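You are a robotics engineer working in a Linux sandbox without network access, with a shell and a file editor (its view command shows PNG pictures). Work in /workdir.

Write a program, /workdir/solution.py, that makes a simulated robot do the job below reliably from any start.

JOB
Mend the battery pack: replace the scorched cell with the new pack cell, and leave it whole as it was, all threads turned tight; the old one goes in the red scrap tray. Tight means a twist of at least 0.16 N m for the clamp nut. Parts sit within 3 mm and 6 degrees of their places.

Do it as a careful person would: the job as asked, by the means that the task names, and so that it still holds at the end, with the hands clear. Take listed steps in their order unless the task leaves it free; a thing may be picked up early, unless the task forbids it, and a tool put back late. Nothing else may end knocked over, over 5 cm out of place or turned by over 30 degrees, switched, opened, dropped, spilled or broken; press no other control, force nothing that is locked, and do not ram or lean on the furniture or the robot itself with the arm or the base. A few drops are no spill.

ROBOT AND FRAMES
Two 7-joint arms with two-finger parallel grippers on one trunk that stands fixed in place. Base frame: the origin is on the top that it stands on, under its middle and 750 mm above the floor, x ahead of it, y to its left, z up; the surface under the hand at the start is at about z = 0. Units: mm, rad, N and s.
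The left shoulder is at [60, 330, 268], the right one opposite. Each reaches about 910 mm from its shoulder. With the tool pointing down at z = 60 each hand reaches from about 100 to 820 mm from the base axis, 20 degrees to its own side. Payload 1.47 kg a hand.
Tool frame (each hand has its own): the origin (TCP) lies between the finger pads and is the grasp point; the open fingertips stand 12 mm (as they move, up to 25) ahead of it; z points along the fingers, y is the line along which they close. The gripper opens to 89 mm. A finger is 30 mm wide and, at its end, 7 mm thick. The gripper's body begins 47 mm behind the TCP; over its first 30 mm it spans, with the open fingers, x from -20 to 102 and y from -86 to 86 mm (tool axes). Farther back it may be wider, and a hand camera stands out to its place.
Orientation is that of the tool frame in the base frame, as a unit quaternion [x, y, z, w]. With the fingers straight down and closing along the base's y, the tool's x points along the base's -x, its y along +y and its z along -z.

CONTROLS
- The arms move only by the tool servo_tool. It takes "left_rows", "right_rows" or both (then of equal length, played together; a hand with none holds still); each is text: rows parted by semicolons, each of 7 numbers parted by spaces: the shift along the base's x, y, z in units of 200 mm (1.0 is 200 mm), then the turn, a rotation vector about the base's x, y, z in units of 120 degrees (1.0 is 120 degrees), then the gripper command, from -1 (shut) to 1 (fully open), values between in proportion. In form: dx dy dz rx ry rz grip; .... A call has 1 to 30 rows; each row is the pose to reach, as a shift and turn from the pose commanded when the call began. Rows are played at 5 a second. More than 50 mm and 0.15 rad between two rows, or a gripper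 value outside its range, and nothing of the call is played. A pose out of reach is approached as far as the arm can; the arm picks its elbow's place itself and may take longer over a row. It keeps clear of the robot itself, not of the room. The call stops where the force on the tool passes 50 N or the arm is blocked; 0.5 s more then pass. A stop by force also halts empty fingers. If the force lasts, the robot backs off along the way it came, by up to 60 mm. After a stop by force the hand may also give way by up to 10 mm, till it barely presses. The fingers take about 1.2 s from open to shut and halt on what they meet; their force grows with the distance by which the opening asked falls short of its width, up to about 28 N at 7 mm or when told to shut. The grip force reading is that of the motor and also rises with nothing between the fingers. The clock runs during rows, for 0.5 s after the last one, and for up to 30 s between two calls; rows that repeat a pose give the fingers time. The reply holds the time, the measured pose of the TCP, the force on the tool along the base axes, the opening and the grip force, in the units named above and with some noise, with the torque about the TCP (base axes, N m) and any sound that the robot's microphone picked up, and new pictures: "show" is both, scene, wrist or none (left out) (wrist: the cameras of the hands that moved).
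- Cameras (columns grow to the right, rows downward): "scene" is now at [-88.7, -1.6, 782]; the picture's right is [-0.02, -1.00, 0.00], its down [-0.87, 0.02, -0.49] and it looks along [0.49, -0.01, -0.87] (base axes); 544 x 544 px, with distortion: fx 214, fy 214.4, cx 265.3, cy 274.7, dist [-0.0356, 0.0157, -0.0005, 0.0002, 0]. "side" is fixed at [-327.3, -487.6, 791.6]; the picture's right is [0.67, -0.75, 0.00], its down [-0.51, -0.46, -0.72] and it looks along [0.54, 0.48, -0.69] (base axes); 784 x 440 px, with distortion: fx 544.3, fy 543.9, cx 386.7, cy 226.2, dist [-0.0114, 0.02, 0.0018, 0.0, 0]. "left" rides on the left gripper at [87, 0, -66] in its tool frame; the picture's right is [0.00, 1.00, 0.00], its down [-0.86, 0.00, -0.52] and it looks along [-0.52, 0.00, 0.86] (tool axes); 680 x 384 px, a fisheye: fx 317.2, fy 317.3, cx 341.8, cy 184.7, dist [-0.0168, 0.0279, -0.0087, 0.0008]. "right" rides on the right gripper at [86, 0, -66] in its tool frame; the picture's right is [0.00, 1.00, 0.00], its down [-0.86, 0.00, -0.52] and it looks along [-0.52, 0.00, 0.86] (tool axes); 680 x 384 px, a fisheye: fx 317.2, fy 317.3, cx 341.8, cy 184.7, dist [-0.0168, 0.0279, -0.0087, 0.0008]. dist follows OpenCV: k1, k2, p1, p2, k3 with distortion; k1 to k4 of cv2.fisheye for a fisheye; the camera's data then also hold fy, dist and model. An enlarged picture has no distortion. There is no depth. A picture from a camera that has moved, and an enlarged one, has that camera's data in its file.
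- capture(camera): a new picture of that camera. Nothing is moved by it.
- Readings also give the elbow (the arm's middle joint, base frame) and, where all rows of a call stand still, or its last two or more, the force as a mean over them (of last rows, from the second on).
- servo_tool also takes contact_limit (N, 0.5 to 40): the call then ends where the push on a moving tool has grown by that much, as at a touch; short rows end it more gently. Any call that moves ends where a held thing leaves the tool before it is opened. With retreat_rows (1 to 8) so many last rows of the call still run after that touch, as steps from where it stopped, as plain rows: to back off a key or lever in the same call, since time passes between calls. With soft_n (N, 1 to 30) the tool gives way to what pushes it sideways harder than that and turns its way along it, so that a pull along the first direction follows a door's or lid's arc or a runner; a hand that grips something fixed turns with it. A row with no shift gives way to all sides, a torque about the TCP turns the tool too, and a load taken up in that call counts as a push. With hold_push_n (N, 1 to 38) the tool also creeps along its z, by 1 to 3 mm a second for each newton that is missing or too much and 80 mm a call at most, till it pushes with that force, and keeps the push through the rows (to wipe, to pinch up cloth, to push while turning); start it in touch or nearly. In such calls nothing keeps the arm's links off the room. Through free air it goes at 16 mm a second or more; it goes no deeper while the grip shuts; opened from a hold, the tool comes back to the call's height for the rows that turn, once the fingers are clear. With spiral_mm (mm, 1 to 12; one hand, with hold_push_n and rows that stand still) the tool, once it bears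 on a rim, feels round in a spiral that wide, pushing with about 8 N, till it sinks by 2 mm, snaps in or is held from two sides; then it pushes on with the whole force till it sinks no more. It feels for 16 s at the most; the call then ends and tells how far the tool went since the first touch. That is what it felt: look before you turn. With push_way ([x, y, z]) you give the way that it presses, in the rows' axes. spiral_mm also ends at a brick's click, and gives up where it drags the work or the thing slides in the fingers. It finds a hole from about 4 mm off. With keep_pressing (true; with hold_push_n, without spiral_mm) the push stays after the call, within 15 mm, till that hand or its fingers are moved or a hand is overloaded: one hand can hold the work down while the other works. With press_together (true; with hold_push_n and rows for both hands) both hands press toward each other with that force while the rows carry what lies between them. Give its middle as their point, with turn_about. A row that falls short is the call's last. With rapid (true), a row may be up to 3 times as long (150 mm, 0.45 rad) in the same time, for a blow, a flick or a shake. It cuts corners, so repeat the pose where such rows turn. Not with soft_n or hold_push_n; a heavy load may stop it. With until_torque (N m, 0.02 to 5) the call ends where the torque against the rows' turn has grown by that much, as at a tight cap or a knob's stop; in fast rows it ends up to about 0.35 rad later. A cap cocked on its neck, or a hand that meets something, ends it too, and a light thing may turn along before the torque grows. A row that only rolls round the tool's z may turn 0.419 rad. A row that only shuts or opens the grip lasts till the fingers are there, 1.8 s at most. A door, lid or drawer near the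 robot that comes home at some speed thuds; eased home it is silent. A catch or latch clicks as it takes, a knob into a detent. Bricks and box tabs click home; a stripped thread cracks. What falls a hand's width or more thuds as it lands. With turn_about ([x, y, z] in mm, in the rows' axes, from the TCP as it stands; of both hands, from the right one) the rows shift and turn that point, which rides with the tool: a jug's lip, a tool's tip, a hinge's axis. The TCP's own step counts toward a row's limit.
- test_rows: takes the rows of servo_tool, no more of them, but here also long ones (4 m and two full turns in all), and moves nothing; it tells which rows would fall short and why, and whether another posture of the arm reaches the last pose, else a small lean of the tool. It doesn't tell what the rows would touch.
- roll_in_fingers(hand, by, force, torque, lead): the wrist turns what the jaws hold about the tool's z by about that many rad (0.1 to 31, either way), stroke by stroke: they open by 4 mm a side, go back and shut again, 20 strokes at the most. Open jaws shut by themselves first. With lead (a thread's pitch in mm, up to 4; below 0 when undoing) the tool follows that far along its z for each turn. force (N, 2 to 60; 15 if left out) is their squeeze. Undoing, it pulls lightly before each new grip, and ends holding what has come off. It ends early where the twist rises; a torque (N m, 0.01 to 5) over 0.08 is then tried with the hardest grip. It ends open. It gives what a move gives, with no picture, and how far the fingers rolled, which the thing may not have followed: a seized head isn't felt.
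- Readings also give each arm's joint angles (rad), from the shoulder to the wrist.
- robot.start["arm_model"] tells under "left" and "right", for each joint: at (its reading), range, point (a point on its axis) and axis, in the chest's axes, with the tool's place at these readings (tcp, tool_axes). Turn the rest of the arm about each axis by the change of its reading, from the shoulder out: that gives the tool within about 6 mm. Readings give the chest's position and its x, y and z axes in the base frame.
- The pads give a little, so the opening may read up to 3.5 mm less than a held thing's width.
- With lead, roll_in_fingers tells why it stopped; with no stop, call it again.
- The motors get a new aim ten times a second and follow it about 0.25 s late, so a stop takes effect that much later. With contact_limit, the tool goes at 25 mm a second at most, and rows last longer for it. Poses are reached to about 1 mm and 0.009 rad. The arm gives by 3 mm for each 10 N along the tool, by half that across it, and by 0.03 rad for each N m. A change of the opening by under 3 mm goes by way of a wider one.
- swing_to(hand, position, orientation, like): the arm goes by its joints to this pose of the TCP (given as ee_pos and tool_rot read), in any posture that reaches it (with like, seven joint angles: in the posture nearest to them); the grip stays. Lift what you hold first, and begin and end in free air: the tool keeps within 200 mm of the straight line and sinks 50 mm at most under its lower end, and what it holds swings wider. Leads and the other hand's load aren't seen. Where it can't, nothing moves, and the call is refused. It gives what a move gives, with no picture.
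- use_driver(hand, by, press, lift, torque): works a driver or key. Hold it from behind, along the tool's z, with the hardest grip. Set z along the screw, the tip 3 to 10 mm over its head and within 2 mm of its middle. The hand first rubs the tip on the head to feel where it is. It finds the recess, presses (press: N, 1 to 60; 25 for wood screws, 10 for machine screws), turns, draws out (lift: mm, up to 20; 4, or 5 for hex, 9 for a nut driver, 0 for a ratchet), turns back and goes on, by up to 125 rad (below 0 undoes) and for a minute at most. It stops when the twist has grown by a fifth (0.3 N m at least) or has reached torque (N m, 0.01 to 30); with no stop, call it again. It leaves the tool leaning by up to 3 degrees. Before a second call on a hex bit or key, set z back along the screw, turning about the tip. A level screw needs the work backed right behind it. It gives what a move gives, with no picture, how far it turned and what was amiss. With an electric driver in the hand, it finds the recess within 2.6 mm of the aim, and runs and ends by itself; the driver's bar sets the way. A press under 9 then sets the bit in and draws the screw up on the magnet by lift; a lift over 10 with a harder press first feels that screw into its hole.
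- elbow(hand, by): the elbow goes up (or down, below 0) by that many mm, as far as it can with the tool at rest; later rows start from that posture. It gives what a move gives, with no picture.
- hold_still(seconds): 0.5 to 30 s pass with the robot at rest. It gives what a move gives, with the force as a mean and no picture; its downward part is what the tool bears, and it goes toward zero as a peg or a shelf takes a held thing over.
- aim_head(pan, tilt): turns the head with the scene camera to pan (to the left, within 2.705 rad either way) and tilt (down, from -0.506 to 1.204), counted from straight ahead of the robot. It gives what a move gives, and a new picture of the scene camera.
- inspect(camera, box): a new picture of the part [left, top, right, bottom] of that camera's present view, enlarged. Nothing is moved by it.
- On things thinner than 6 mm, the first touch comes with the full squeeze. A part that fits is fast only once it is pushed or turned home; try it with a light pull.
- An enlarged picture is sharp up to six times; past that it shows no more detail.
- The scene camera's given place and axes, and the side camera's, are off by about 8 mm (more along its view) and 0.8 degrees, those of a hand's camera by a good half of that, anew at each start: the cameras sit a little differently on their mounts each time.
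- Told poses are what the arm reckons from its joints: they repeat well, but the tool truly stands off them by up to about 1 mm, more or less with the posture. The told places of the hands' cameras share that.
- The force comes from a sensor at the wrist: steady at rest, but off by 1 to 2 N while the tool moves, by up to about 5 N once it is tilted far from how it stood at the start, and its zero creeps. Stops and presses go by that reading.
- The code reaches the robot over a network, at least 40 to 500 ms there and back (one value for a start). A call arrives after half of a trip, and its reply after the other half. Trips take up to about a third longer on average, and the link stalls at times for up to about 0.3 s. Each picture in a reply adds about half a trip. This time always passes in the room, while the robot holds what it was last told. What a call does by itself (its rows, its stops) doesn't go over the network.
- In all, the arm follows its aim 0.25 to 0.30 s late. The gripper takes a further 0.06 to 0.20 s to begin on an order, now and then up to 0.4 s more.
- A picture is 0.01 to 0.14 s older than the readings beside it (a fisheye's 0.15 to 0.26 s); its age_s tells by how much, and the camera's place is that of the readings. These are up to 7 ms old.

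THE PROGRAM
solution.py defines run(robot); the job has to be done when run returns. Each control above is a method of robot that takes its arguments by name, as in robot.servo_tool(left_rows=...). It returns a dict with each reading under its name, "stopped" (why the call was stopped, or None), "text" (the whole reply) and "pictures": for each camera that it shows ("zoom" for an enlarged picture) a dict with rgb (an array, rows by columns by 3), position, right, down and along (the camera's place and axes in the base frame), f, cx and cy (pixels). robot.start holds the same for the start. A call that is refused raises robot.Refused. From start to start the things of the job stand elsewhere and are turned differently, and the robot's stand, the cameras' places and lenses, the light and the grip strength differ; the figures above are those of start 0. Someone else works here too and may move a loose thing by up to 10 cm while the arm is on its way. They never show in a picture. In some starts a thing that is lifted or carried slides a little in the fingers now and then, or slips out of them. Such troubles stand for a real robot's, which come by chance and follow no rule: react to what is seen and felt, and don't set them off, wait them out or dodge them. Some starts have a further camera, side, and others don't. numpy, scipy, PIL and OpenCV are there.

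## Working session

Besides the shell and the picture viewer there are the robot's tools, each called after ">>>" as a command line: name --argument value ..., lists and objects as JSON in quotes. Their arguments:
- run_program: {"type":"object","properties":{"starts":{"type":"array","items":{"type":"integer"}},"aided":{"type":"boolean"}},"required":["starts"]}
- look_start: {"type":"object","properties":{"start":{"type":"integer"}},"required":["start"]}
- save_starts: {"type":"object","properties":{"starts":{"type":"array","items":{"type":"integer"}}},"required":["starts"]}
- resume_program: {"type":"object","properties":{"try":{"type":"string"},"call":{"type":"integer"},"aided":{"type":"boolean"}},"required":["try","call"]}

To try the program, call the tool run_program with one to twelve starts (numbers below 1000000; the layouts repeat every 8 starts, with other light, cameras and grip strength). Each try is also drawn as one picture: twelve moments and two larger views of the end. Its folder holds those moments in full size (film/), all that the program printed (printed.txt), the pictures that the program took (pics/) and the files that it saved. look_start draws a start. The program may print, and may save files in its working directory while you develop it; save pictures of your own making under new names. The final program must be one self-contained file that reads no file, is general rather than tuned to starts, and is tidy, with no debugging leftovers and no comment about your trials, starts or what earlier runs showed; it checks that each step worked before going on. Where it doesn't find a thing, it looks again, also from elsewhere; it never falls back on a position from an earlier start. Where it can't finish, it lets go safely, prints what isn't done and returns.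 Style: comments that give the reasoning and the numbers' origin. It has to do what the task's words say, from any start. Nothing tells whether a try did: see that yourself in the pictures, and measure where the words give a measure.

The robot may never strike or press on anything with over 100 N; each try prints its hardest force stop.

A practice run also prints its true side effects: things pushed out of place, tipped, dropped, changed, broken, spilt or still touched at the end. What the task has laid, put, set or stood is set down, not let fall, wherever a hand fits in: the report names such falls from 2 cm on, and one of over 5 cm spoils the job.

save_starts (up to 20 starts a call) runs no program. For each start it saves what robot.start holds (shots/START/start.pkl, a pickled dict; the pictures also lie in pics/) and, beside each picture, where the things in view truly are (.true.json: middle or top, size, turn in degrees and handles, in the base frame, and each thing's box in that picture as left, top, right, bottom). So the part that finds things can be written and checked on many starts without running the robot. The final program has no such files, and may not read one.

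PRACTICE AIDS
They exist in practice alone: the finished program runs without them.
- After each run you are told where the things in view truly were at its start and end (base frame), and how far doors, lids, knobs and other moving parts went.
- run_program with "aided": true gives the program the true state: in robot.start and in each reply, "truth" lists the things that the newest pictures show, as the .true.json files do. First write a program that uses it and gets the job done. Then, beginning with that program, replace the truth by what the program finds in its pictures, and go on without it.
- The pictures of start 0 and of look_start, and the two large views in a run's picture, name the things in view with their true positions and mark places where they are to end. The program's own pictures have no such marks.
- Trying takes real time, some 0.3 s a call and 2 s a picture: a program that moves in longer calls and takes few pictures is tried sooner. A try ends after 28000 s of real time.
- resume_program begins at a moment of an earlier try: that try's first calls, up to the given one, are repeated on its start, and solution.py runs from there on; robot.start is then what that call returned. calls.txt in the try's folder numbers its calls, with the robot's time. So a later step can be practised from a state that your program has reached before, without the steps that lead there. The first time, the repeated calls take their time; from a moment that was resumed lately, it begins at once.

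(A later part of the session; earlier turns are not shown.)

```bash
cd /workdir && sed -n 1,420p src/e_job.py
```

```text
# ------------------------------------------------------------------- the job

ATTEMPTS = 7
STROKE = 180 * DEG                      # from the wrist's end of roll to where the camera nears the other arm
NUT_PULL = 2.5                          # N: a nut that bears this pull is on its thread
WIDE_LEAN = 20 * DEG                    # the hand's camera looks back at the fingers; leaning lets it see ahead too
TIGHT = 0.16                            # N m, as the job asks
# A level hand reaches this far to the other arm's side, and clears the pack and the leaflet.
MEETING = np.array([230.0, 110.0, 340.0])


def finger_drop(lean):
    """From the TCP down to the fingers' lowest corner."""
    return FINGERTIP * np.cos(lean) + FINGER_HALF * abs(np.sin(lean))


def grip_stance(thing, heading, lean, depth, play, shift=0):
    """The stance in which the fingers' lowest corner reaches `depth` down the thing's sides, `shift` along it."""
    corner = FINGER_HALF * np.cos(lean) - FINGERTIP * abs(np.sin(lean))
    # Leaning fingers hold near that corner, but 7 mm within their edge.
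    place = thing.pose[:3] + turn_of(thing.pose).apply([shift, 0, 0])
    place -= np.sign(lean) * max(7 - corner, 0) * towards(heading)
    return Stance(*place + (finger_drop(lean) - depth) * UP, heading, lean, thing.shape.width + play)


def grips_on(thing, arm, play):
    """All the ways to take a loose thing, as (how awkward it is, stance)."""
    turns = range(0, 360, 15) if thing.round else (0, 180)
    shifts = [0] if thing.round else np.linspace(-0.37, 0.37, 7) * thing.shape.length
    # A tall thing is taken by its top; for anything else the fingers nearly reach the table.
    lowest = min(thing.height + thing.shape.width / 2 * abs(np.sin(thing.pose[5])), thing.pose[2])
    depth = min(lowest - 1.3, 15)
    for turn, shift, lean in itertools.product(turns, shifts, (0, -10, -20, -30, -35, -40, 15, 30)):
        heading = arm.easiest(thing.pose[3] - arm.plain_twist + turn * DEG, thing.pose)
        awkward = 1.7 * abs(lean - thing.best_lean) + abs(shift)
        awkward += 5 * abs(heading - arm.aim.heading) if thing.round else turn / 3
        yield awkward, grip_stance(thing, heading, lean * DEG, depth, play, shift)


def touches_on(thing, arm):
    """The stances that set the shut fingertips on a flat thing, the plainest first."""
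    edge = turn_of(thing.pose).apply([0, thing.shape.width / 2 - 3, 0])
    shifts = np.array([0, -0.2, 0.2, -0.35, 0.35, -0.44, 0.44]) * thing.shape.length
    headings = arm.easiest(thing.pose[3] + COMPASS, thing.pose)
    for lean, side, shift, heading in itertools.product((0, 15, -15, 30, -30, 45, 55), (0, -1, 1), shifts, headings):
        touch = grip_stance(thing, heading, lean * DEG, 0, -thing.shape.width, shift)
        yield Stance(*touch.point + side * edge, *touch[3:])


def turned(stance, angle):
    """A stance turned along the posts' thread."""
    return stance._replace(heading=stance.heading + angle).raised(angle / (2 * np.pi) * PITCH)


class Job:
    def __init__(self, robot):
        self.robot = robot
        self.arms = [Arm(robot, 'left'), Arm(robot, 'right')]
        self.arm = self.arms[0]         # one arm works at a time, the other is at rest
        self.spacer, self.plates, self.tray = make_spacer(), make_plates(), make_tray()
        self.nuts = [make_nut('left nut', POST), make_nut('right nut', -POST)]
        self.old_cell, self.new_cell = make_scorched_cell(), make_new_cell()
        self.room = Room(self.arms, [*make_frame(), self.spacer, *self.plates, *self.nuts,
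                                     self.old_cell, self.new_cell, self.tray])
        self.tight_top = {}             # the height of each nut as it was found, by touch
        self.tried = []                 # grips and touches on the thing at hand that have not got it

    def steps(self):
        """All there is to do, in its order, as (words, action, arguments)."""
        return [('finding the pack', self.get_ready),
                *((f'looking round with the {arm.side} hand', self.survey, arm) for arm in self.arms),
                ('finding the new cell and the red tray', self.find_the_rest),
                *((f'taking off the {t.name}', self.take_off, t) for t in self.nuts + self.plates[::-1]),
                ('finding the scorched cell', self.find_scorched_cell),
                ('putting the scorched cell in the red tray', self.scrap, self.old_cell),
                *((f'fitting the {t.name}', self.install, t) for t in [self.new_cell] + self.plates),
                *((f'screwing on the {t.name}', self.screw_on, t) for t in self.nuts[::-1]),
                ('tightening the nuts', self.tighten)]

    def persist(self, action, *arguments):
        """Does a step, and does it over where it has not worked."""
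        lost = None
        for attempt in range(ATTEMPTS):
            try:
                if attempt:
                    self.back_off()
                if self.arm.wound_up:
                    self.arm.unwind()
                if lost:
                    self.look_for(lost)
                    lost = None
                return action(*arguments)
            except Misfit as trouble:
                print(f'Trying again: {trouble}')
                if isinstance(trouble, Lost):
                    lost = trouble.thing
        raise Stuck(f'it did not work in {ATTEMPTS} attempts')

    def back_off(self):
        """Frees the hand: what it holds is parked, anything else is let go."""
        arm = self.arm
        if arm.load:
            self.lift_load(max(POST_TOP + 12 + arm.load.height - arm.load_pose()[2], 10))
            self.park()
            self.see_pack()
            return
        if arm.stance.opening > 3:
            arm.set_opening(min(arm.stance.opening + 8, 60))
        arm.move(arm.aim.raised(40), step=8, strict=False)

    def travel(self, goal):
        way = self.room.route(self.arm, goal)
        if not way:
            raise Misfit(f'there is no way for the {self.arm.side} hand')
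        self.arm.move(*way, pause=1)

    def use(self, arm):
        """Changes arms. Each reckons places a little differently, so it glances at the pack for itself."""
        if arm is not self.arm:
            self.travel(self.arm.rest)
            self.arm, layer = arm, self.top_layer()
            self.travel(self.above(layer, layer.pose))
            if self.sight(layer, arm.look(), layer.pose, 110):
                self.place_pack(layer.pose)

    def gets_to(self, arm, *stances):
        """The working arm may be in the other's way, so it is taken to its rest before that one is tested."""
        if arm is not self.arm and apart(self.arm.aim, self.arm.rest) > 10:
            self.travel(self.arm.rest)
        return self.room.leads_to(arm, *stances)

    @property
    def other_arm(self):
        return self.arms[self.arm is self.arms[0]]

    def nearest_arm(self, place):
        return min(self.arms, key=lambda arm: apart(arm.shoulder, place))

    def arm_for(self, place):
        """The working arm goes on, unless it is empty and the place is well over on the other's side."""
        beyond = -place[1] * np.sign(self.arm.shoulder[1])
        return self.arm if self.arm.load or beyond < 70 else self.nearest_arm(place)

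    # Finding things

    def get_ready(self):
        for arm in self.arms:
            arm.unwind()
        self.find_pack_and_leaflet()

    def survey(self, arm):
        self.arm = arm
        self.calibrate()
        self.travel(arm.ready._replace(lean=WIDE_LEAN, opening=88))
        self.room.surveys[arm.side] = view = arm.look()
        for thing in (self.tray, self.new_cell):
            if thing.pose is None:
                self.sight(thing, view, arm.ready, 240)
        self.travel(arm.rest)

    def find_the_rest(self):
        """Nothing is taken apart before all that the job needs has been seen."""
        for thing in (self.tray, self.new_cell):
            if thing.pose is None:
                self.locate(thing)

    def find_pack_and_leaflet(self):
        """By the head's camera, to within some 20 mm."""
        lid, drawing = self.plates[-1], make_drawing()
        for pan, tilt in ((0, 1.2), (0, 0.95), (0.5, 1.1), (-0.5, 1.1)):
            view = View(self.robot.aim_head(pan=pan, tilt=tilt)['pictures']['scene'])
            for pose in rough_poses(view, lid, (250, 0), lid.seat, 250):
                # The true lid has a nut on either end.
                ends = [at(pose[:3] + nut.station * towards(pose[3]), nut.seat - 3) for nut in self.nuts]
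                blue = [at(pose[:3] + x * towards(pose[3]), lid.seat) for x in (-35, 0, 35)]
                if not min(view.share('blue', p, 8) for p in blue) > 0.6 > max(view.share('blue', p, 6) for p in ends):
                    continue
                for place in rough_poses(view, drawing, (250, 0), drawing.height, 250):
                    if apart(place, pose) > 90:
                        self.place_pack([*pose[:3], np.pi / 2 + wrap(pose[3] - np.pi / 2, np.pi)])
                        self.room.drawing = place[:2]
                        return
        raise Stuck('the pack and its leaflet are not to be seen')

    def calibrate(self):
        """Finds how the hand's camera sits on its mount, from six views of the closed pack.

        As told, it is some 5 mm and 0.5 degrees off; the holes allow 1 mm.
        """
        arm, lid = self.arm, self.plates[-1]
        rims, views, poses, before = self.rims_of(lid), [], [], lid.pose
        for shift, z, turn in ((0, 310, 0), (0, 195, 0), (45, 195, 80), (-45, 195, 80), (0, 195, 150), (0, 310, 150)):
            heading = arm.easiest(lid.pose[3], lid.pose, np.pi)
            place = lid.pose[:3] + shift * towards(heading)
            place[0] = max(place[0], 105)       # the open hand passes the mast from here on
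            self.travel(Stance(*at(place, z), heading - np.sign(heading) * turn * DEG, 0, 70))
            view, spread = arm.look(), (10, 10, 10, 0.1, 0, 0)
            guesses = [pose for error in (-8, 8) for pose in rough_poses(view, lid, lid.pose, lid.seat + error, 110, 2)
                       if apart(pose, self.room.drawing) > 70]
            pose, _ = best_fit(view, rims, guesses + [lid.pose], spread)
            views.append(arm.zoom(view, lid, pose))
            pose, quality = fit_pose(views[-1], rims, pose, spread)
            if quality < SEEN:
                raise Misfit('the lid is not clearly seen')
            pose[3] = lid.pose[3] + wrap(pose[3] - lid.pose[3], np.pi)
            poses.append(pose)
            self.place_pack(pose)
        pose, arm.fix, quality = mounting(views, poses, Outline(rims), lid.seat)
        if quality < SEEN:
            arm.fix = np.zeros(6)
            raise Misfit('the views of the pack do not agree')
        self.place_pack(pose)
        # What the head's camera got wrong about the pack, it got wrong about the leaflet too.
        if apart(pose, before) < 35:
            self.room.drawing = self.room.drawing + (pose - before)[:2]

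    def seat_of(self, thing):
        pack = self.spacer.pose
        return np.array([*at(pack[:3] + thing.station * towards(pack[3]), thing.seat), pack[3], 0, 0])

    def along_pack(self, arm):
        return arm.easiest(self.spacer.pose[3] - arm.plain_twist, self.spacer.pose)

    def place_pack(self, pose):
        self.spacer.pose = np.array(pose)
        for thing in self.room.things:
            if thing.in_pack:
                thing.pose = self.seat_of(thing)

    def top_layer(self):
        return [layer for layer in [self.spacer] + self.plates if layer.in_pack][-1]

    def rims_of(self, thing):
        """The nuts hide the ends of the lid, and stand in for them."""
        nuts = [nut for nut in self.nuts if nut.in_pack and thing is self.plates[-1]]
        return [*thing.rims, *(NUT_RIM._replace(x=nut.station, z=NUT_RIM.z + nut.height) for nut in nuts)]

    def see_pack(self):
        """Looks where the pack is now (it is loose), and that its top layer lies as it should."""
        layer = self.top_layer()
        view = self.locate(layer)
        self.place_pack(layer.pose)
        return view

    def levels(self, thing, place, reach=0):
        """The heights at which the top of a level thing can be, within `reach` of that place."""
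        if thing.in_pack:
            return [thing.seat]
        levels = [thing.height]
        if (thing is self.new_cell and thing.round) or (thing is not self.tray and self.tray.covers(place)):
            # A plate is too long to reach a tray's floor.
            levels.append(thing.height + (self.tray.height if thing in self.plates else TRAY_FLOOR))
        if thing is not self.tray and self.spacer.covers(place, 30 + reach):
            levels += [z + thing.height for z in (BASE_TOP, max(self.top_layer().seat, CELL_TOP), POST_TOP)]
        return levels

    def highest(self, thing, pose):
        """How high a loose thing can lie there; a cloth or another part may prop it up by 35 mm."""
        return max(self.levels(thing, pose)) + 35 + thing.shape.length / 2 * abs(np.sin(pose[4]))

    def sight(self, thing, view, centre, span, least=0):
        """Looks for a thing in a view. Notes its pose and returns how well it fits, or 0 if it is not there."""
        rims, last = self.rims_of(thing), thing.pose
        turning = 0 if thing.round else 0.1
        colour = rims[0].colour
        alike = {'red': [self.tray], 'orange': self.plates[:1]}.get(colour, []) if thing.fallen else []
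        view.overlook(alike, colour)
        heights = {round(z / 25): z for z in self.levels(thing, centre, span / 3)[::-1]}.values()
        blots = [blot for z in heights for blot in rough_poses(view, thing, centre, z, span)]
        # One small or narrow outline by itself is more easily matched by chance.
        best = least = max(least, 0.5 if thing in self.nuts or thing.tipped else SEEN)
        for blot in sorted(blots, key=lambda blot: apart(blot, centre)) + [last] * (last is not None):
            if not thing.in_pack and self.is_taken(blot, thing):
                continue
            close = self.arm.zoom(view, thing, blot).overlook(alike, colour)
            guesses = [blot] + rough_poses(close, thing, blot, blot[2], 10, 1)
            if last is not None and apart(last, blot) < 25:
                guesses.append(last * [1, 1, 1, 1, 0, 0])
            pose, quality = best_fit(close, rims, guesses, (5, 5, 5, turning, 0, 0))
            level = min(self.levels(thing, pose), key=lambda z: abs(z - pose[2]))
            if abs(level - pose[2]) < 0.035 * (close.origin[2] - level):
                # The line of sight is surer than the distance along it.
                pose[:3] += (pose[:3] - close.origin) * (level - pose[2]) / (pose[2] - close.origin[2])
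                pose, quality = fit_pose(close, rims, pose, (5, 5, 0, turning, 0, 0), reaches=(2, 1.5))
            elif thing.in_pack or not level < pose[2] < self.highest(thing, pose):
                quality = 0
            if thing in self.plates and not thing.in_pack and quality < 0.7:
                # A part that has fallen may lie askew on something.
                guesses = [blot + [*(close.origin - blot[:3]) * nearer, 0, pitch, 0]
                           for nearer in (0.03, 0.08) for pitch in (-0.2, 0, 0.2)]
                askew, better = best_fit(close, rims, guesses, (8, 8, 10, turning, 0.2, 0.2))
                if 0.8 * better > max(quality, SEEN) and thing.height < askew[2] < self.highest(thing, askew):
                    pose, quality = askew, better
            if quality > best:
                if last is not None and np.cos(pose[3] - last[3]) < 0:
                    pose[3:] = pose[3] + np.pi, -pose[4], -pose[5]
                thing.pose, best = pose, quality
            if best > SURE:
                break
        return best if best > least else 0

    def spot(self, thing, view, centre, span):
        """As `sight`, for a thing that may have fallen over. It takes the form that fits best."""
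        best, found = 0, thing.forms[0]
        for form in thing.forms:
            thing.assume(form)
            quality = self.sight(thing, view, centre, span, best)
            if quality:
                best, found = quality, form
            if best > SURE or thing.in_pack or not thing.fallen:
                break
        thing.assume(found)
        return best

    def is_taken(self, pose, thing):
        """Whether what shows there is something else: a print on the leaflet, the robot, its twin."""
        spine = np.outer([-0.5, 0, 0.5], towards(pose[3])) * (thing.shape.length - thing.shape.width)
        height = self.room.height(pose[:3] + spine, -3, thing).min()
        return height > pose[2] - 3 and height != self.tray.height

    def above(self, thing, place, height=90, lean=0):
        """The stance from which to look down on a thing: along it if it is a plate, short of it by a wall."""
        arm = self.arm
        along = place is thing.pose and not thing.round and thing is not self.tray
        wanted = arm.easiest(place[3] - arm.plain_twist, place) if along else arm.aim.heading
        opening = 0 if arm.load else min(thing.shape.width + 20, 56)
        options = []
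        for short, heading in itertools.product((0, 60), arm.easiest(wanted + COMPASS, place)):
            stance = Stance(*place[:3] + height * UP - short * towards(arm.bearing(place)), heading, lean, opening)
            lift = max(self.room.lift(arm, stance, 12)[0] + 8, 0)
            awkward = 10 * abs(heading - wanted) + 8 * abs(heading - arm.bearing(place))
            options.append((lift + awkward + 500 * along * abs(np.sin(heading - wanted)) + 10 * short,
                            stance.raised(lift)))
        return min(options)[1]

    def lookouts(self, thing):
        """Brings the hand to one place after another from which the thing may show."""
        last = thing.pose
        places = [np.array([x, side * y, 0]) for x, y in ((120, 130), (230, 330), (420, 330), (250, 520), (450, 540))
                  for side in (-1, 1)]
        places.sort(key=lambda place: apart(place, self.arm.aim if last is None else last))
        looks = [] if last is None else [(last, 90, 0, 110), (last, 250, WIDE_LEAN, 220)]
        looks += [(place, 330, WIDE_LEAN, 240) for place in places if not thing.in_pack]
        for place, height, lean, span in looks:
            self.use(self.arm_for(place))
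            stance = self.above(thing, place, height, lean)
            if self.room.route(self.arm, stance):
                self.travel(stance)
                yield place, span

    def locate(self, thing):
        """Finds a thing, and returns a view of it from straight above."""
        for centre, span in self.lookouts(thing):
            for _ in range(3):
                view = self.arm.look()
                if not self.spot(thing, view, centre, span):
                    break
                stance, aim = self.above(thing, thing.pose), self.arm.aim
                if np.linalg.norm(stance.point - aim.point) < 12 and abs(stance.heading - aim.heading) < 0.15:
                    return view
                self.use(self.arm_for(thing.pose))
                self.travel(self.above(thing, thing.pose))
                centre, span = thing.pose, 110
        raise Stuck(f'the {thing.name} is nowhere to be seen')

    def look_for(self, thing):
        """Finds a part that was lost. Over the pack, it may have fallen into its seat."""
        if thing in (self.old_cell, self.new_cell) and apart(thing.pose, self.seat_of(thing)) < 10:
            # Too little shows of a cell in its hole.
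            thing.in_pack = abs(self.touch(thing, 30) - thing.seat) < 2
        if not thing.in_pack:
            thing.fallen = True
            self.locate(thing)
            thing.in_pack = np.linalg.norm((thing.pose - self.seat_of(thing))[:3]) < 3

    def find_scorched_cell(self):
        """It is the one without a white cap."""
        view, cell = self.see_pack(), self.old_cell
        caps = []
        for cell.station in CELL_STATIONS:
            caps.append(view.paleness(self.seat_of(cell)[:3], 5))
        darkest, second = np.argsort(caps)[:2]
        if caps[darkest] > 0.6 * caps[second]:
            raise Misfit('no cell looks scorched')
        cell.station = self.new_cell.station = CELL_STATIONS[darkest]
        cell.pose = self.seat_of(cell)

    # Taking things up and putting them down

    def times_tried(self, stances):
        gaps = np.abs(np.reshape(stances, (-1, 1, 6)) - np.reshape(self.tried, (-1, 6)))
        return (gaps[..., :4] < (25, 25, 25, 0.3)).all(2).sum(1)

    def plan_grip(self, thing, fuss):
        """The arm and stance that take a loose thing most plainly (which counts `fuss` times) and with most room."""
        options = []
        for arm, (play, margin, extra) in itertools.product(self.arms, ((14, 3, 0), (7, 3, 14), (6, 0, 250))):
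            costs, grips = zip(*grips_on(thing, arm, play))
            costs = fuss * np.array(costs) + 5 * self.room.risk(grips) + extra + 150 * (arm is not self.arm)
            costs += 80 * self.times_tried(grips)
            clear = self.room.lift(arm, grips, margin, thing) < 1
            options += [(costs[i], arm, grips[i]) for i in np.flatnonzero(clear)]
        for _, arm, grip in sorted(options, key=lambda option: option[0]):
            if self.gets_to(arm, grip):
                return arm, grip
        if thing.height < thing.shape.length:
            self.draw_out(thing)
        raise Misfit(f'no hand got round the {thing.name}')

    def drags(self, thing):
        """The ways, as (arm, stances), in which shut fingers can drag a thing to where it can be gripped."""
        room, ways = self.room, list(self.room.ways_out(thing))
        for arm in (self.arm, self.other_arm):
            grips, touches = [grip for _, grip in grips_on(thing, arm, 14)], np.array(list(touches_on(thing, arm)))
            touches = touches[(room.lift(arm, touches, 3, thing) < 1) & (self.times_tried(touches) == 0)]
            for way in ways:
                if room.lift(arm, grips + way[-1], 6, thing).min() > 1:
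                    continue
                # A plate follows a touch on its leading half; from behind, it would swing round.
                ahead = (touches - thing.pose) @ way[-1] / np.linalg.norm(way[-1])
```

```bash
cd /workdir && sed -n 420,840p src/e_job.py
```

```text
                ahead = (touches - thing.pose) @ way[-1] / np.linalg.norm(way[-1])
                for touch in touches[ahead > -FINGER_HALF]:
                    stances = [Stance(*stance) for stance in touch + way]
                    if room.lift(arm, stances, 3, thing).max() < 1 and self.gets_to(arm, *stances):
                        yield arm, stances

    def draw_out(self, thing):
        """Drags a thing out of a corner. Under 6 N, the fingertips hold it better than the table does."""
        for arm, stances in itertools.islice(self.drags(thing), 1):
            self.use(arm)
            self.tried.append(stances[0])
            self.reach_down(stances[0].raised(8))
            arm.press(6)
            arm.move(*(stance._replace(z=arm.aim.z) for stance in stances),
                     step=4, strict=False, hold_push_n=6, push_way=[0, 0, -1])
            arm.forget_aim()
            thing.pose[:2] += (arm.aim.point - stances[0].point)[:2]
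            self.back_off()
            self.see_pack()             # the thing may have nudged it

    def pick_up(self, thing, fuss=1):
        view = self.locate(thing)
        if thing is self.plates[-1] and thing.fallen and not thing.tipped:
            thing.tipped = 180 * shows_feet(self.arm.zoom(view, thing, thing.pose), thing.pose)
        arm, grip = self.plan_grip(thing, fuss)
        self.use(arm)
        planned = thing.pose
        self.travel(grip.raised(35))
        # From so near, what has fallen over or is seen aslant has no clear outline; there the grip has to tell.
        if thing.round or not (thing.fallen or grip.lean):
            if not self.sight(thing, arm.look(), planned, 60) or apart(thing.pose, planned) > 6:
                raise Misfit(f'the {thing.name} has been moved')
        turn = 0 if thing.round else wrap(thing.pose[3] - planned[3], np.pi)
        self.tried.append(grip)
        self.take(thing, Stance(*grip.point + (thing.pose - planned)[:3], grip.heading + turn, *grip[4:]), 35)
        self.tried.clear()

    def fetch(self, thing):
        """Takes a loose thing so that it can be fitted. From an awkward place, it is first moved to a better one."""
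        for fuss in range(1, 6):
            self.pick_up(thing, fuss)
            if thing is self.new_cell:
                if not thing.tipped:
                    return
                self.find_cap()
            offset, twist, lean = self.arm.hold
            # A nut turns about the tool's axis. A plate goes back the same way round as it came off.
            square = abs(offset[0]) < 3 + thing.shape.length / 16 and abs(lean) < (2 if thing.round else 12) * DEG
            right_way = thing.round or np.cos(twist - self.arm.plain_twist) > 0
            if thing is self.new_cell:
                if square and right_way:
                    self.turn_over(thing)
                    return self.use(self.other_arm)
            elif square and thing.tipped:
                self.turn_over(thing)
            elif square and right_way:
                return
            elif not (thing.round or thing.tipped) and self.room.parking_place(self.arm) is None:
                return                  # with no good place to lay it down, it has to go in as it is held
            self.park()
            self.see_pack()
        raise Misfit(f'the {thing.name} cannot be taken as it has to be')

    def find_cap(self):
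        """A lying cell is held the right way round if its white end faces the camera; the other end is orange."""
        arm, cell, pose = self.arm, self.arm.load, self.arm.load_pose()
        end = pose[:3] + cell.shape.length / 2 * towards(arm.aim.heading) - cell.height / 2 * UP
        orange = arm.zoom(arm.look(), cell, pose).share('orange', end, 4)
        arm.hold = arm.hold._replace(twist=arm.plain_twist - np.pi * (orange > 0.7))

    def turn_over(self, part):
        """Rights a part: it is held on end, and the other hand takes it by its top.

        That hand keeps a cell. A plate it turns between the opened fingers, and gives it back.
        """
        arm, helper = self.arm, self.other_arm
        place = MEETING * [1, np.sign(helper.shoulder[1]), 1]
        heading, (offset, twist, lean), proper = arm.bearing(place), arm.hold, part.forms[0]
        thickness, width, length = sorted([proper.height, *proper.shape[:2]])
        overlap = min(length / 2 + offset[0] - FINGER_HALF - 4, 20)
        level = Stance(*place, heading, lean + np.pi / 2, 0)
        self.travel(level._replace(lean=0))
        # The helper closes across the part's thickness.
        after = helper.easiest(heading + np.pi / 2, place, np.pi)
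        before = helper.easiest(after + part.tipped * DEG, place, 2 * part.tipped * DEG)
        if part is self.new_cell:
            before = helper.easiest(heading, place)     # so near, the two cameras have to face away from each other
        waiting = helper.ready._replace(z=MEETING[2] + 135, opening=40)
        try:
            arm.settle(level)
            middle = arm.load_pose()[:3] + part.height / 2 * towards(heading)
            grip = Stance(*middle + (length / 2 + FINGERTIP - overlap) * UP, before, 0, waiting.opening)
            helper.move(waiting, grip._replace(z=waiting.z), pause=2)
            met = helper.feel(grip, 4)
            helper.set_opening(0)
            if met or abs(helper.stance.opening - thickness) > 3.5:
                raise Misfit(f'the {helper.side} hand did not get hold of the {part.name}')
            arm.load = None
            part.assume(proper)
            arm.set_opening(width + 25)
            if part is self.new_cell:
                helper.load, helper.hold = part, Hold((FINGERTIP - overlap) * UP, 0, 0)
                return
            depth = FINGERTIP + 1.3 - thickness
            helper.move(helper.aim._replace(heading=after), pause=1)
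            arm.move(Stance(*middle - (depth + thickness / 2) * towards(heading), *arm.aim[3:]), pause=1)
            arm.set_opening(0)
            arm.load, arm.hold = part, Hold(depth * UP, twist, lean)
        finally:
            if not helper.load:
                helper.set_opening(waiting.opening)
            helper.move(helper.aim._replace(z=waiting.z), waiting, helper.rest)
            arm.move(level._replace(lean=0))

    def reach_down(self, grip):
        self.travel(grip.raised(25))
        self.arm.settle(grip.raised(25))
        if self.arm.feel(grip, 4) and self.arm.stance.z > grip.z + 2:
            raise Misfit('the fingers met something on their way down')

    def take(self, thing, grip, height):
        self.reach_down(grip)
        self.arm.grasp(thing)
        self.lift_load(height)

    def lift_load(self, height):
        arm, thing = self.arm, self.arm.load
        # The heaviest plate weighs 1.4 N, and the posts rub a little.
        if not arm.lift_out(height, NUT_PULL if thing in self.nuts else 5):
            arm.release()
            raise Lost(thing, 'is caught on the pack')

    def measure_hold(self):
        """Looks how the load sits in the fingers now; tells whether it showed clearly."""
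        arm, thing = self.arm, self.arm.load
        expected = arm.load_pose()
        view = arm.zoom(arm.look(), thing, expected)
        slid = [expected + [*arm.turn.apply([x, 0, z]), 0, 0, 0] for x in (-4, 0, 4) for z in range(-8, 9, 4)]
        tilted = [guess + [0, 0, 0, 0, tilt, 0] for guess in slid[::2] for tilt in (-0.15, 0, 0.15)]
        quality = SEEN
        # Depth and tilt show poorly in one view, so a change is believed only if it fits much better.
        for guesses, shift, tilt in (([expected], 0.7, 0), (slid, 3, 0), (tilted, 3, 0.1)):
            spread = (shift, shift, shift, 0 if thing.round else 0.01, tilt, 0)
            pose, better = best_fit(view, thing.rims, guesses, spread, reaches=(3, 2, 1.5, 1.5))
            if 0.75 * better > quality:
                arm.note_hold(pose)
                quality = better
        return quality > SEEN

    def set_down(self, pose):
        arm, thing = self.arm, self.arm.load
        self.travel(arm.stance_for(pose).raised(35))
        # A plate may have tipped in the fingers; nuts and cells hang straight.
        if not thing.round:
            self.measure_hold()
        goal = arm.stance_for(pose)
        arm.move(goal.raised(25))
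        # A plate that hangs askew by 10 degrees touches 12 mm early.
        if not arm.feel(goal.raised(-12), 2.5, step=2) or arm.stance.z > goal.z + (8 if thing.round else 20):
            self.room.blocks.append((disc(30), pose))
            raise Misfit(f'the {thing.name} did not come to stand where it should')
        arm.release()
        arm.move(arm.aim.raised(30), step=10)

    def park(self):
        """The new cell goes back to where it stood, anything else to a free place."""
        load, later = self.arm.load, [plate for plate in self.plates if plate.in_pack and self.old_cell.in_pack]
        if load is self.new_cell and load.pose[2] >= load.forms[0].height:
            return self.set_down(load.pose)
        # When the table is full, a corner of the hand may reach over the cloths and flat things on
        # the red tray's side. On the other side stand tall ones.
        low = self.arm is self.nearest_arm(self.tray.pose)
        for others, risk in ((later, 0), (later, 4), ([], 0), ([], 12)) if low else [([], 0)]:
            pose = self.room.parking_place(self.arm, others, risk)
            if pose is not None:
                return self.set_down(pose)
        raise Stuck(f'there is no free place for the {load.name}')

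    # Opening the pack

    def take_off(self, thing):
        if thing.in_pack:
            # The parts are parked on the side where the scorched cell has to go.
            self.use(self.nearest_arm(self.tray.pose))
            self.see_pack()
            if thing in self.nuts:
                self.unscrew(thing)
            else:
                grip = grip_stance(thing, self.along_pack(self.arm), 0, thing.height - 1, 8)
                self.take(thing, grip, POST_TOP + 12 + thing.height - thing.seat)
        else:
            self.pick_up(thing)
        self.park()
        self.locate(thing)

    def scrap(self, cell):
        if cell.in_pack:
            self.use(self.nearest_arm(self.tray.pose))
            self.see_pack()
            # The spacer leaves 11 mm of the cell free. The lean lets the hand work near its own shoulder.
            self.take(cell, grip_stance(cell, self.along_pack(self.arm), -20 * DEG, 9.5, 8), 75)
        elif not self.tray.holds(cell):
            self.pick_up(cell, 3)
        if self.arm.load:
            self.locate(self.tray)
            self.set_down(self.place_in_tray())
        self.locate(self.tray)
        self.locate(cell)
        if not self.tray.holds(cell):
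            raise Misfit(f'the {cell.name} is not in the {self.tray.name}')

    def place_in_tray(self):
        arm, cell, tray = self.arm, self.arm.load, self.tray.pose
        spots = [tray[:3] + turn_of(tray).apply([x, y, 0]) for x in (0, -12, 12, -24, 24) for y in (0, -9, 9)]
        # A lying cell and the fingers beside it fit in up to 0.6 rad askew.
        lengthwise = [tray[3] + turn + skew for skew in (0, -0.3, 0.3, -0.6, 0.6) for turn in (0, np.pi)]
        headings = arm.bearing(tray) + np.array([0, -1, 1]) if cell.round else lengthwise
        poses = np.array([[*at(spot, TRAY_FLOOR + cell.height), way, 0, 0] for way in headings for spot in spots])
        lifts = self.room.lift(arm, [arm.stance_for(pose) for pose in poses], 8)
        for pose in poses[np.argsort(np.maximum(lifts, self.tray.height), kind='stable')][:45]:
            if self.room.leads_to(arm, arm.stance_for(pose)):
                return pose
        raise Misfit(f'the hand does not get into the {self.tray.name} with this grip')

    # Closing the pack

    def install(self, thing):
        if not thing.in_pack:
            self.fetch(thing)
            self.insert(thing)
        self.see_pack()

    def bring_over(self, thing, heading):
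        """Holds the load exactly over its seat, just higher than the posts. Returns the stance in the seat."""
        arm, seat = self.arm, self.seat_of(thing)
        seat[3] = heading
        lift = POST_TOP + 6 + thing.height - thing.seat
        self.travel(arm.stance_for(seat).raised(lift + 10))
        if not self.measure_hold():
            raise Misfit(f'the {thing.name} does not show clearly in the fingers')
        arm.settle(arm.stance_for(seat).raised(lift))
        return arm.stance_for(seat)

    def insert(self, thing):
        arm = self.arm
        goal = self.bring_over(thing, self.along_pack(arm) if thing.round else self.spacer.pose[3])
        # The fingers meet the spacer some 4 mm before a cell is home; it sinks the rest by itself.
        home = max(goal.z, SPACER_TOP + finger_drop(goal.lean))
        for _ in range(8):
            before = arm.stance.z
            if not arm.feel(arm.aim._replace(z=home - 5), 5, step=2):
                raise Misfit(f'the {thing.name} has missed the pack')
            if arm.stance.z < home + 2.5:
                break
            # Only a part that is held up is moved about; one that is on the posts would drag the pack.
            if arm.stance.z > before - 1.5:
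                arm.press(7, spiral_mm=4)
        else:
            raise Misfit(f'the {thing.name} does not go in')
        arm.release()
        thing.in_pack, thing.pose = True, self.seat_of(thing)
        arm.move(arm.aim.raised(30), step=10)
        if thing.round and abs(self.touch(thing) - thing.seat) > 2:
            raise Stuck(f'the {thing.name} has not sunk into its seat')

    def touch(self, thing, reach=13):
        """The height of a part's top in the pack, felt with the shut fingers from `reach` over its seat."""
        arm, seat = self.arm, self.seat_of(thing)
        stance = Stance(*seat[:3] + FINGERTIP * UP, self.along_pack(arm), 0, 0)
        self.travel(stance.raised(reach + 5)._replace(opening=arm.aim.opening))
        arm.set_opening(0)
        arm.settle(stance.raised(reach))
        arm.feel(stance.raised(-5), 3, step=1)
        top = arm.stance.z - FINGERTIP
        arm.move(stance.raised(reach + 5))
        return top

    # The nuts

    def at_nut(self, nut, top, side):
        """The open hand round the head of a nut, wound to one side of its stroke."""
        seat = self.seat_of(nut)
        heading = self.arm.bearing(seat) / 8 + side * STROKE / 2
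        return Stance(*at(seat, top + FINGERTIP - 12), heading, 0, nut.shape.width + 8)

    def stroke(self, nut, angle):
        """Takes a new grip and turns the nut by `angle` (above 0 undoes it), following the thread."""
        arm = self.arm
        start = self.at_nut(nut, 0, -np.sign(angle))._replace(z=arm.aim.z)
        shut = start._replace(opening=0)
        arm.move(start._replace(heading=arm.aim.heading), start, shut, turned(shut, angle))
        if arm.stance.opening < nut.shape.width - 6:
            nut.in_pack = False
            raise Lost(nut, 'has left its post')

    def let_go_of(self, nut):
        self.arm.set_opening(nut.shape.width + 8)
        self.arm.move(self.arm.aim.raised(25), step=10)

    def top_of(self, nut):
        top = self.touch(nut)
        if top < nut.seat - 3.5:
            nut.in_pack = False
            raise Lost(nut, 'is not on its post')
        return top

    def unscrew(self, nut):
        arm = self.arm
        top = self.top_of(nut)
        self.tight_top.setdefault(nut, top)
        grip = self.at_nut(nut, top, -1)
        self.reach_down(grip)
        # The thread holds for about seven turns; the post's tip has none.
        for count in range(1, 22):
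            self.stroke(nut, STROKE)
            risen = top - self.tight_top[nut] + count * STROKE / (2 * np.pi) * PITCH
            if risen > 6.5 and arm.lift_out(20, NUT_PULL):
                nut.pose[2] = top + arm.stance.z - grip.z
                arm.take_over(nut)
                return
        raise Misfit(f'the {nut.name} does not come off')

    def start_thread(self, nut):
        arm = self.arm
        goal = self.bring_over(nut, self.at_nut(nut, 0, 1).heading)
        if not arm.feel(goal.raised(2), 4, step=1):
            raise Misfit(f'the {nut.name} has missed its post')
        # The post's pointed tip centres the nut, which sinks by 4 mm to the thread.
        arm.press(4)
        if arm.load_pose()[2] - nut.height > POST_TOP - 1.5:
            raise Misfit(f'the {nut.name} does not slip over its post')
        start = Stance(*arm.stance.point, *goal[3:])
        arm.move(start, turned(start, -STROKE))
        arm.load, nut.in_pack, nut.pose = None, True, self.seat_of(nut)
        for _ in range(2):
            self.stroke(nut, -STROKE)
        if arm.lift_out(20, NUT_PULL):
            arm.load, nut.in_pack = nut, False
            raise Misfit(f'the {nut.name} has not caught its thread')
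        self.let_go_of(nut)

    def screw_on(self, nut):
        """Leaves the nut 1 mm short: drawn down alone, it would lever up the lid's other end."""
        if not nut.in_pack:
            self.fetch(nut)
            self.start_thread(nut)
        for _ in range(3):
            self.see_pack()
            top = self.top_of(nut)
            angle = (top - self.tight_top[nut] - 0.7) / PITCH * 2 * np.pi
            if angle < np.pi:
                return
            self.reach_down(self.at_nut(nut, top, 1))
            count = int(angle / STROKE) + 1
            for _ in range(count):
                self.stroke(nut, -angle / count)
            self.let_go_of(nut)
        raise Misfit(f'the {nut.name} does not go down its thread')

    def tighten(self):
        # The first nut is tried again once the second bears on the lid as well.
        for nut in self.nuts + self.nuts[:1]:
            self.see_pack()
            self.draw_tight(nut)
            self.let_go_of(nut)
        for nut in self.nuts:
            if abs(self.touch(nut) - self.tight_top[nut]) > 2:
                raise Stuck(f'the {nut.name} is tight, but not at the height that it had')
        self.see_pack()

    def draw_tight(self, nut):
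        """Turns on in small steps, and no further than needed.

        The twist grows over the last half turn. A single reading is off by up to
        0.1 N m, so the mean of the last few has to exceed TIGHT by a safe margin.
        """
        arm, readings = self.arm, [0.0] * 16
        grip = self.at_nut(nut, self.tight_top[nut] + 2.5, 1)
        self.reach_down(grip)
        for _ in range(6):
            self.stroke(nut, -0.01)
            # 2 mm lower the arm bears down with 5 N, which keeps the loose pack from turning along.
            arm.move(arm.aim.raised(-2))
            end = arm.aim.heading - STROKE + 0.3
            while arm.aim.heading > end:
                arm.move(turned(arm.aim, -0.12 if max(readings[-3:]) > 0.12 else -0.3))
                readings.append(arm.twist - arm.idle_twist)
                if any(np.mean(readings[-n:]) > TIGHT + margin for n, margin in ((3, 0.11), (6, 0.08), (16, 0.04))):
                    return
            arm.set_opening(grip.opening)
            arm.move(arm.aim._replace(z=grip.z))
        raise Stuck(f'the {nut.name} does not get tight')

    def finish(self):
        """Leaves the hands empty and clear of the work."""
        try:
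            self.back_off()
        except (Misfit, Stuck):
            if self.arm.load:
                self.arm.feel(self.arm.aim._replace(z=FINGERTIP))
                self.arm.release()
        self.travel(self.arm.rest)


def run(robot):
    job = Job(robot)
    steps = job.steps()
    try:
        while steps:
            job.persist(*steps[0][1:])
            print('Done:', steps.pop(0)[0])
    except (Stuck, robot.Refused) as reason:
        print(f'Giving up: {reason}')
        print('Not done:', '; '.join(step[0] for step in steps))
    try:
        job.finish()
    except (Misfit, robot.Refused) as reason:
        print(f'Not done: taking the hand back to its rest ({reason})')
```

```bash
cd /workdir && cat t36.py t37.py t9.py rep.py; cat mkinj3.sh; cat build.sh dev.sh
```

```text
from t9 import *
import sol
CASES=[('069_start71',229,275,(149,-327)),('069_start73',229,345,(76,-45)),('069_start75',229,340,(183,-88)),('069_start77',226,251,(163,-100)),('067_start92',225,257,(174,-104))]
fits=[];fp=sol.fit_pose
def fp2(*a,**k):
    r=fp(*a,**k);fits.append(r);return r
sol.fit_pose=fp2
tot=0;n=0
for d,a0,a1,tr in CASES:
    r,j=job('runs/'+d,215);c=j.old_cell;c.in_pack=False;c.fallen=True;a=j.arm=j.arms[1]
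    ks=[k for k in r.calls if a0<k<a1 and 'zoom' not in r.file[k]]
    for k in ks:
        v=r.view(k);zs=[]
        for m in [m for m in r.calls if m>k]:
            if 'zoom' not in r.file[m]: break
            zs.append(m)
        zv=[r.view(m) for m in zs]
        def zoom(view,thing,pose):
            for z in zv[::-1]:
                p=z.pixels_round(thing,pose,5)
                if p.min()>0 and p.max()<z.rgb.shape[0]: return z
            return view
        a.zoom=zoom;c.pose=None;fits.clear()
        cen=v.origin+v.axes[:,2]*(-v.origin[2]/v.axes[2,2])*0.6
        q=j.spot(c,v,at(np.array(tr)+[20,30],18),110 if v.origin[2]<300 else 220)
        near=[(round(p[2]),round(q_,2)) for p,q_ in fits if apart(p,tr)<12]
        ok=q and apart(c.pose,tr)<6;tot+=bool(ok);n+=1
        print(d[-2:],k,'h%d'%v.origin[2],'OK' if ok else 'FALSE' if q else 'none','%.2f'%q,c.pose[:3] if q else '',' '.join('%d/%.2f'%x for x in near[-5:]))
print(tot,n)
from t9 import *
ims=[]
for d,k,tr,h in [('069_start71',231,(149,-327),13),('069_start71',244,(149,-327),13),('069_start71',263,(149,-327),13),('069_start73',275,(76,-45),16),('069_start75',232,(184,-89),59),('069_start75',293,(184,-89),59),('069_start77',235,(163,-100),90),('067_start92',240,(174,-104),7)]:
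    r,j=job('runs/'+d,215);c=j.old_cell;c.assume(c.forms[1]);c.in_pack=False;v=r.view(k);pose=np.array([*tr,18,h*DEG,0,0])
    print(d,k,[(b[:2],j.is_taken(b,c)) for b in rough_poses(v,c,at(tr,18),18,110,8)])
    z=v
    for m in [m for m in r.calls if m>k]:
        if 'zoom' not in r.file[m]: break
        w=r.view(m);p=w.pixels_round(c,pose,5)
        if p.min()>0 and p.max()<w.rgb.shape[0]: z=w
    p,q=fit_pose(z,c.rims,pose,(5,5,0,.1,0,0),reaches=(3,2,1.5));print('    ',z is v,p[:3],q,[round(z.share('dark',p[:3]-9*UP+turn_of(p).apply([0,y,0]),1),2) for y in range(-15,16,3)])
    ims.append(draw(z,c.rims,p,330))
sheet(ims)
from off import *
import pickle,re
class R: start=pickle.load(open('shots/0/start.pkl','rb'))
def vec(s): return np.array(s.split(']')[0].split(),float)
def job(d,upto=60):
    r=Run(d);log='\n'.join(r.log);j=Job(R);j.room.drawing=np.array([float(x) for x in re.findall(r'LEAFLET \[(.*)\]',log)[-1].split()])-[70.5,100]
    for side,l in zip(('left','right'),[l for l in r.log if l.endswith('survey/look capture')]): j.room.surveys[side]=r.view(int(l.split()[0]))
    p=vec([l for l in r.log if 'MOUNT' in l][-1].split('[')[1]);j.place_pack([*p[:3],p[3]*DEG,0,0])
    for l in r.log:
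        if ' SIGHT ' in l and '[' in l and int(l.split()[0])<=upto:
            t=[t for t in j.room.things if t.name==l.split('SIGHT ')[1].split(' [')[0]][0];p=vec(l.split('[')[1]);t.pose=np.array([*p[:3],p[3]*DEG,p[4]*DEG,0]);t.in_pack=t.in_pack and p[2]==t.seat
    for a in j.arms: a.aim=a.rest;a.reaches=lambda s:True
    return r,j
if __name__=='__main__':
  for s in range(48,56):
    r,j=job(f'runs/029_start{s}');a=j.arm=j.arms[1];out=[];t0=time.time()
    for t in j.nuts+j.plates[::-1]:
        a.load=t;t.in_pack=False;a.hold=Hold(np.array([0,0,26.-t.height]),0,0);t.pose=j.room.parking_place(a,[p for p in j.plates if p.in_pack]);out.append('%s %d,%d,%d'%(t.name[-3:],*t.pose[:2],t.pose[3]/DEG))
    a.load=None;a=j.arms[0];a.load=j.new_cell
    for lean in (0,55):
        a.hold=Hold(np.array([0,0,10.]),0,lean*DEG)
        try: p=j.room.parking_place(a,[]);out.append('cell %d,%d,%d'%(*p[:2],p[3]/DEG))
        except Stuck: out.append('none')
    print(s,' | '.join(out),'%.0fs'%(time.time()-t0))
  r,j=job('runs/029_start52',335);b=j.plates[2];j.arm=a=j.arms[1];b.pose=np.array([338,-389,8,-1.08,0,0])
  for w,z in ((340,341),(344,345),(348,349)):
    a.zoom=lambda *k:r.view(z);print(j.sight(b,r.view(w),b.pose,110),b.pose[:3],b.pose[3:]/DEG)
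  g=j.plan_grip(b)[1];print(g.point,np.array(g[3:5])/DEG,g[5])
import glob
def rep(a,b):
    hits=[f for f in glob.glob('/workdir/src/*.py') if a in open(f).read()]
    assert len(hits)==1,(hits,a)
    s=open(hits[0]).read();assert s.count(a)==1,(s.count(a),a)
    open(hits[0],'w').write(s.replace(a,b))
def func(name,new):
    """replace a def (method or function) by name"""
    import re
    for f in glob.glob('/workdir/src/*.py'):
        s=open(f).read();m=re.search(r'^( *)def %s\(.*\n(?:\1 +.*\n|\n(?=\1 +\S))*'%name,s,re.M)
        if m: open(f,'w').write(s[:m.start()]+(new.strip('\n')+'\n' if new else '')+s[m.end()+(not new):]);return
    assert 0,name
cd /workdir; bash dev.sh; cat inj2.py >> solution.py; cat >> solution.py <<'F'
PLANS={k:[('scorched cell',0,a),('new cell',0,b)] for k,(a,b) in enumerate(((1.9,0.05),(0.5,0.4),(1.2,0.7),(0.2,1.0),(1.6,0.15),(0.8,1.3),(1.4,0.3),(1.75,0.55)))}
_wrap(Job,'find_cap',lambda r,s:_log('  CAP',s.arm.hold.twist-s.arm.plain_twist))
_wrap(View,'share',lambda r,s,c,*a:c=='orange' and _log('  ORANGE',r))
def _run(robot):
    job=Job(robot)
    for step in job.steps():
        try: job.persist(*step[1:])
        except Stuck as e:
            print('STUCK '+step[0]+' '+str(e));job.finish();job.old_cell.pose=None;job.tried.clear()
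            while _PLAN and _PLAN[0][0]=='scorched cell': _PLAN.pop(0)
        if step[0]=='fitting the new cell': break
F
cd /workdir; cat src/*.py > ${1:-sol.py}
cd /workdir; bash build.sh; cat sol.py dbg.py > solution.py; python3 -m pyflakes sol.py 2>/dev/null; python3 -c "import sol"
```

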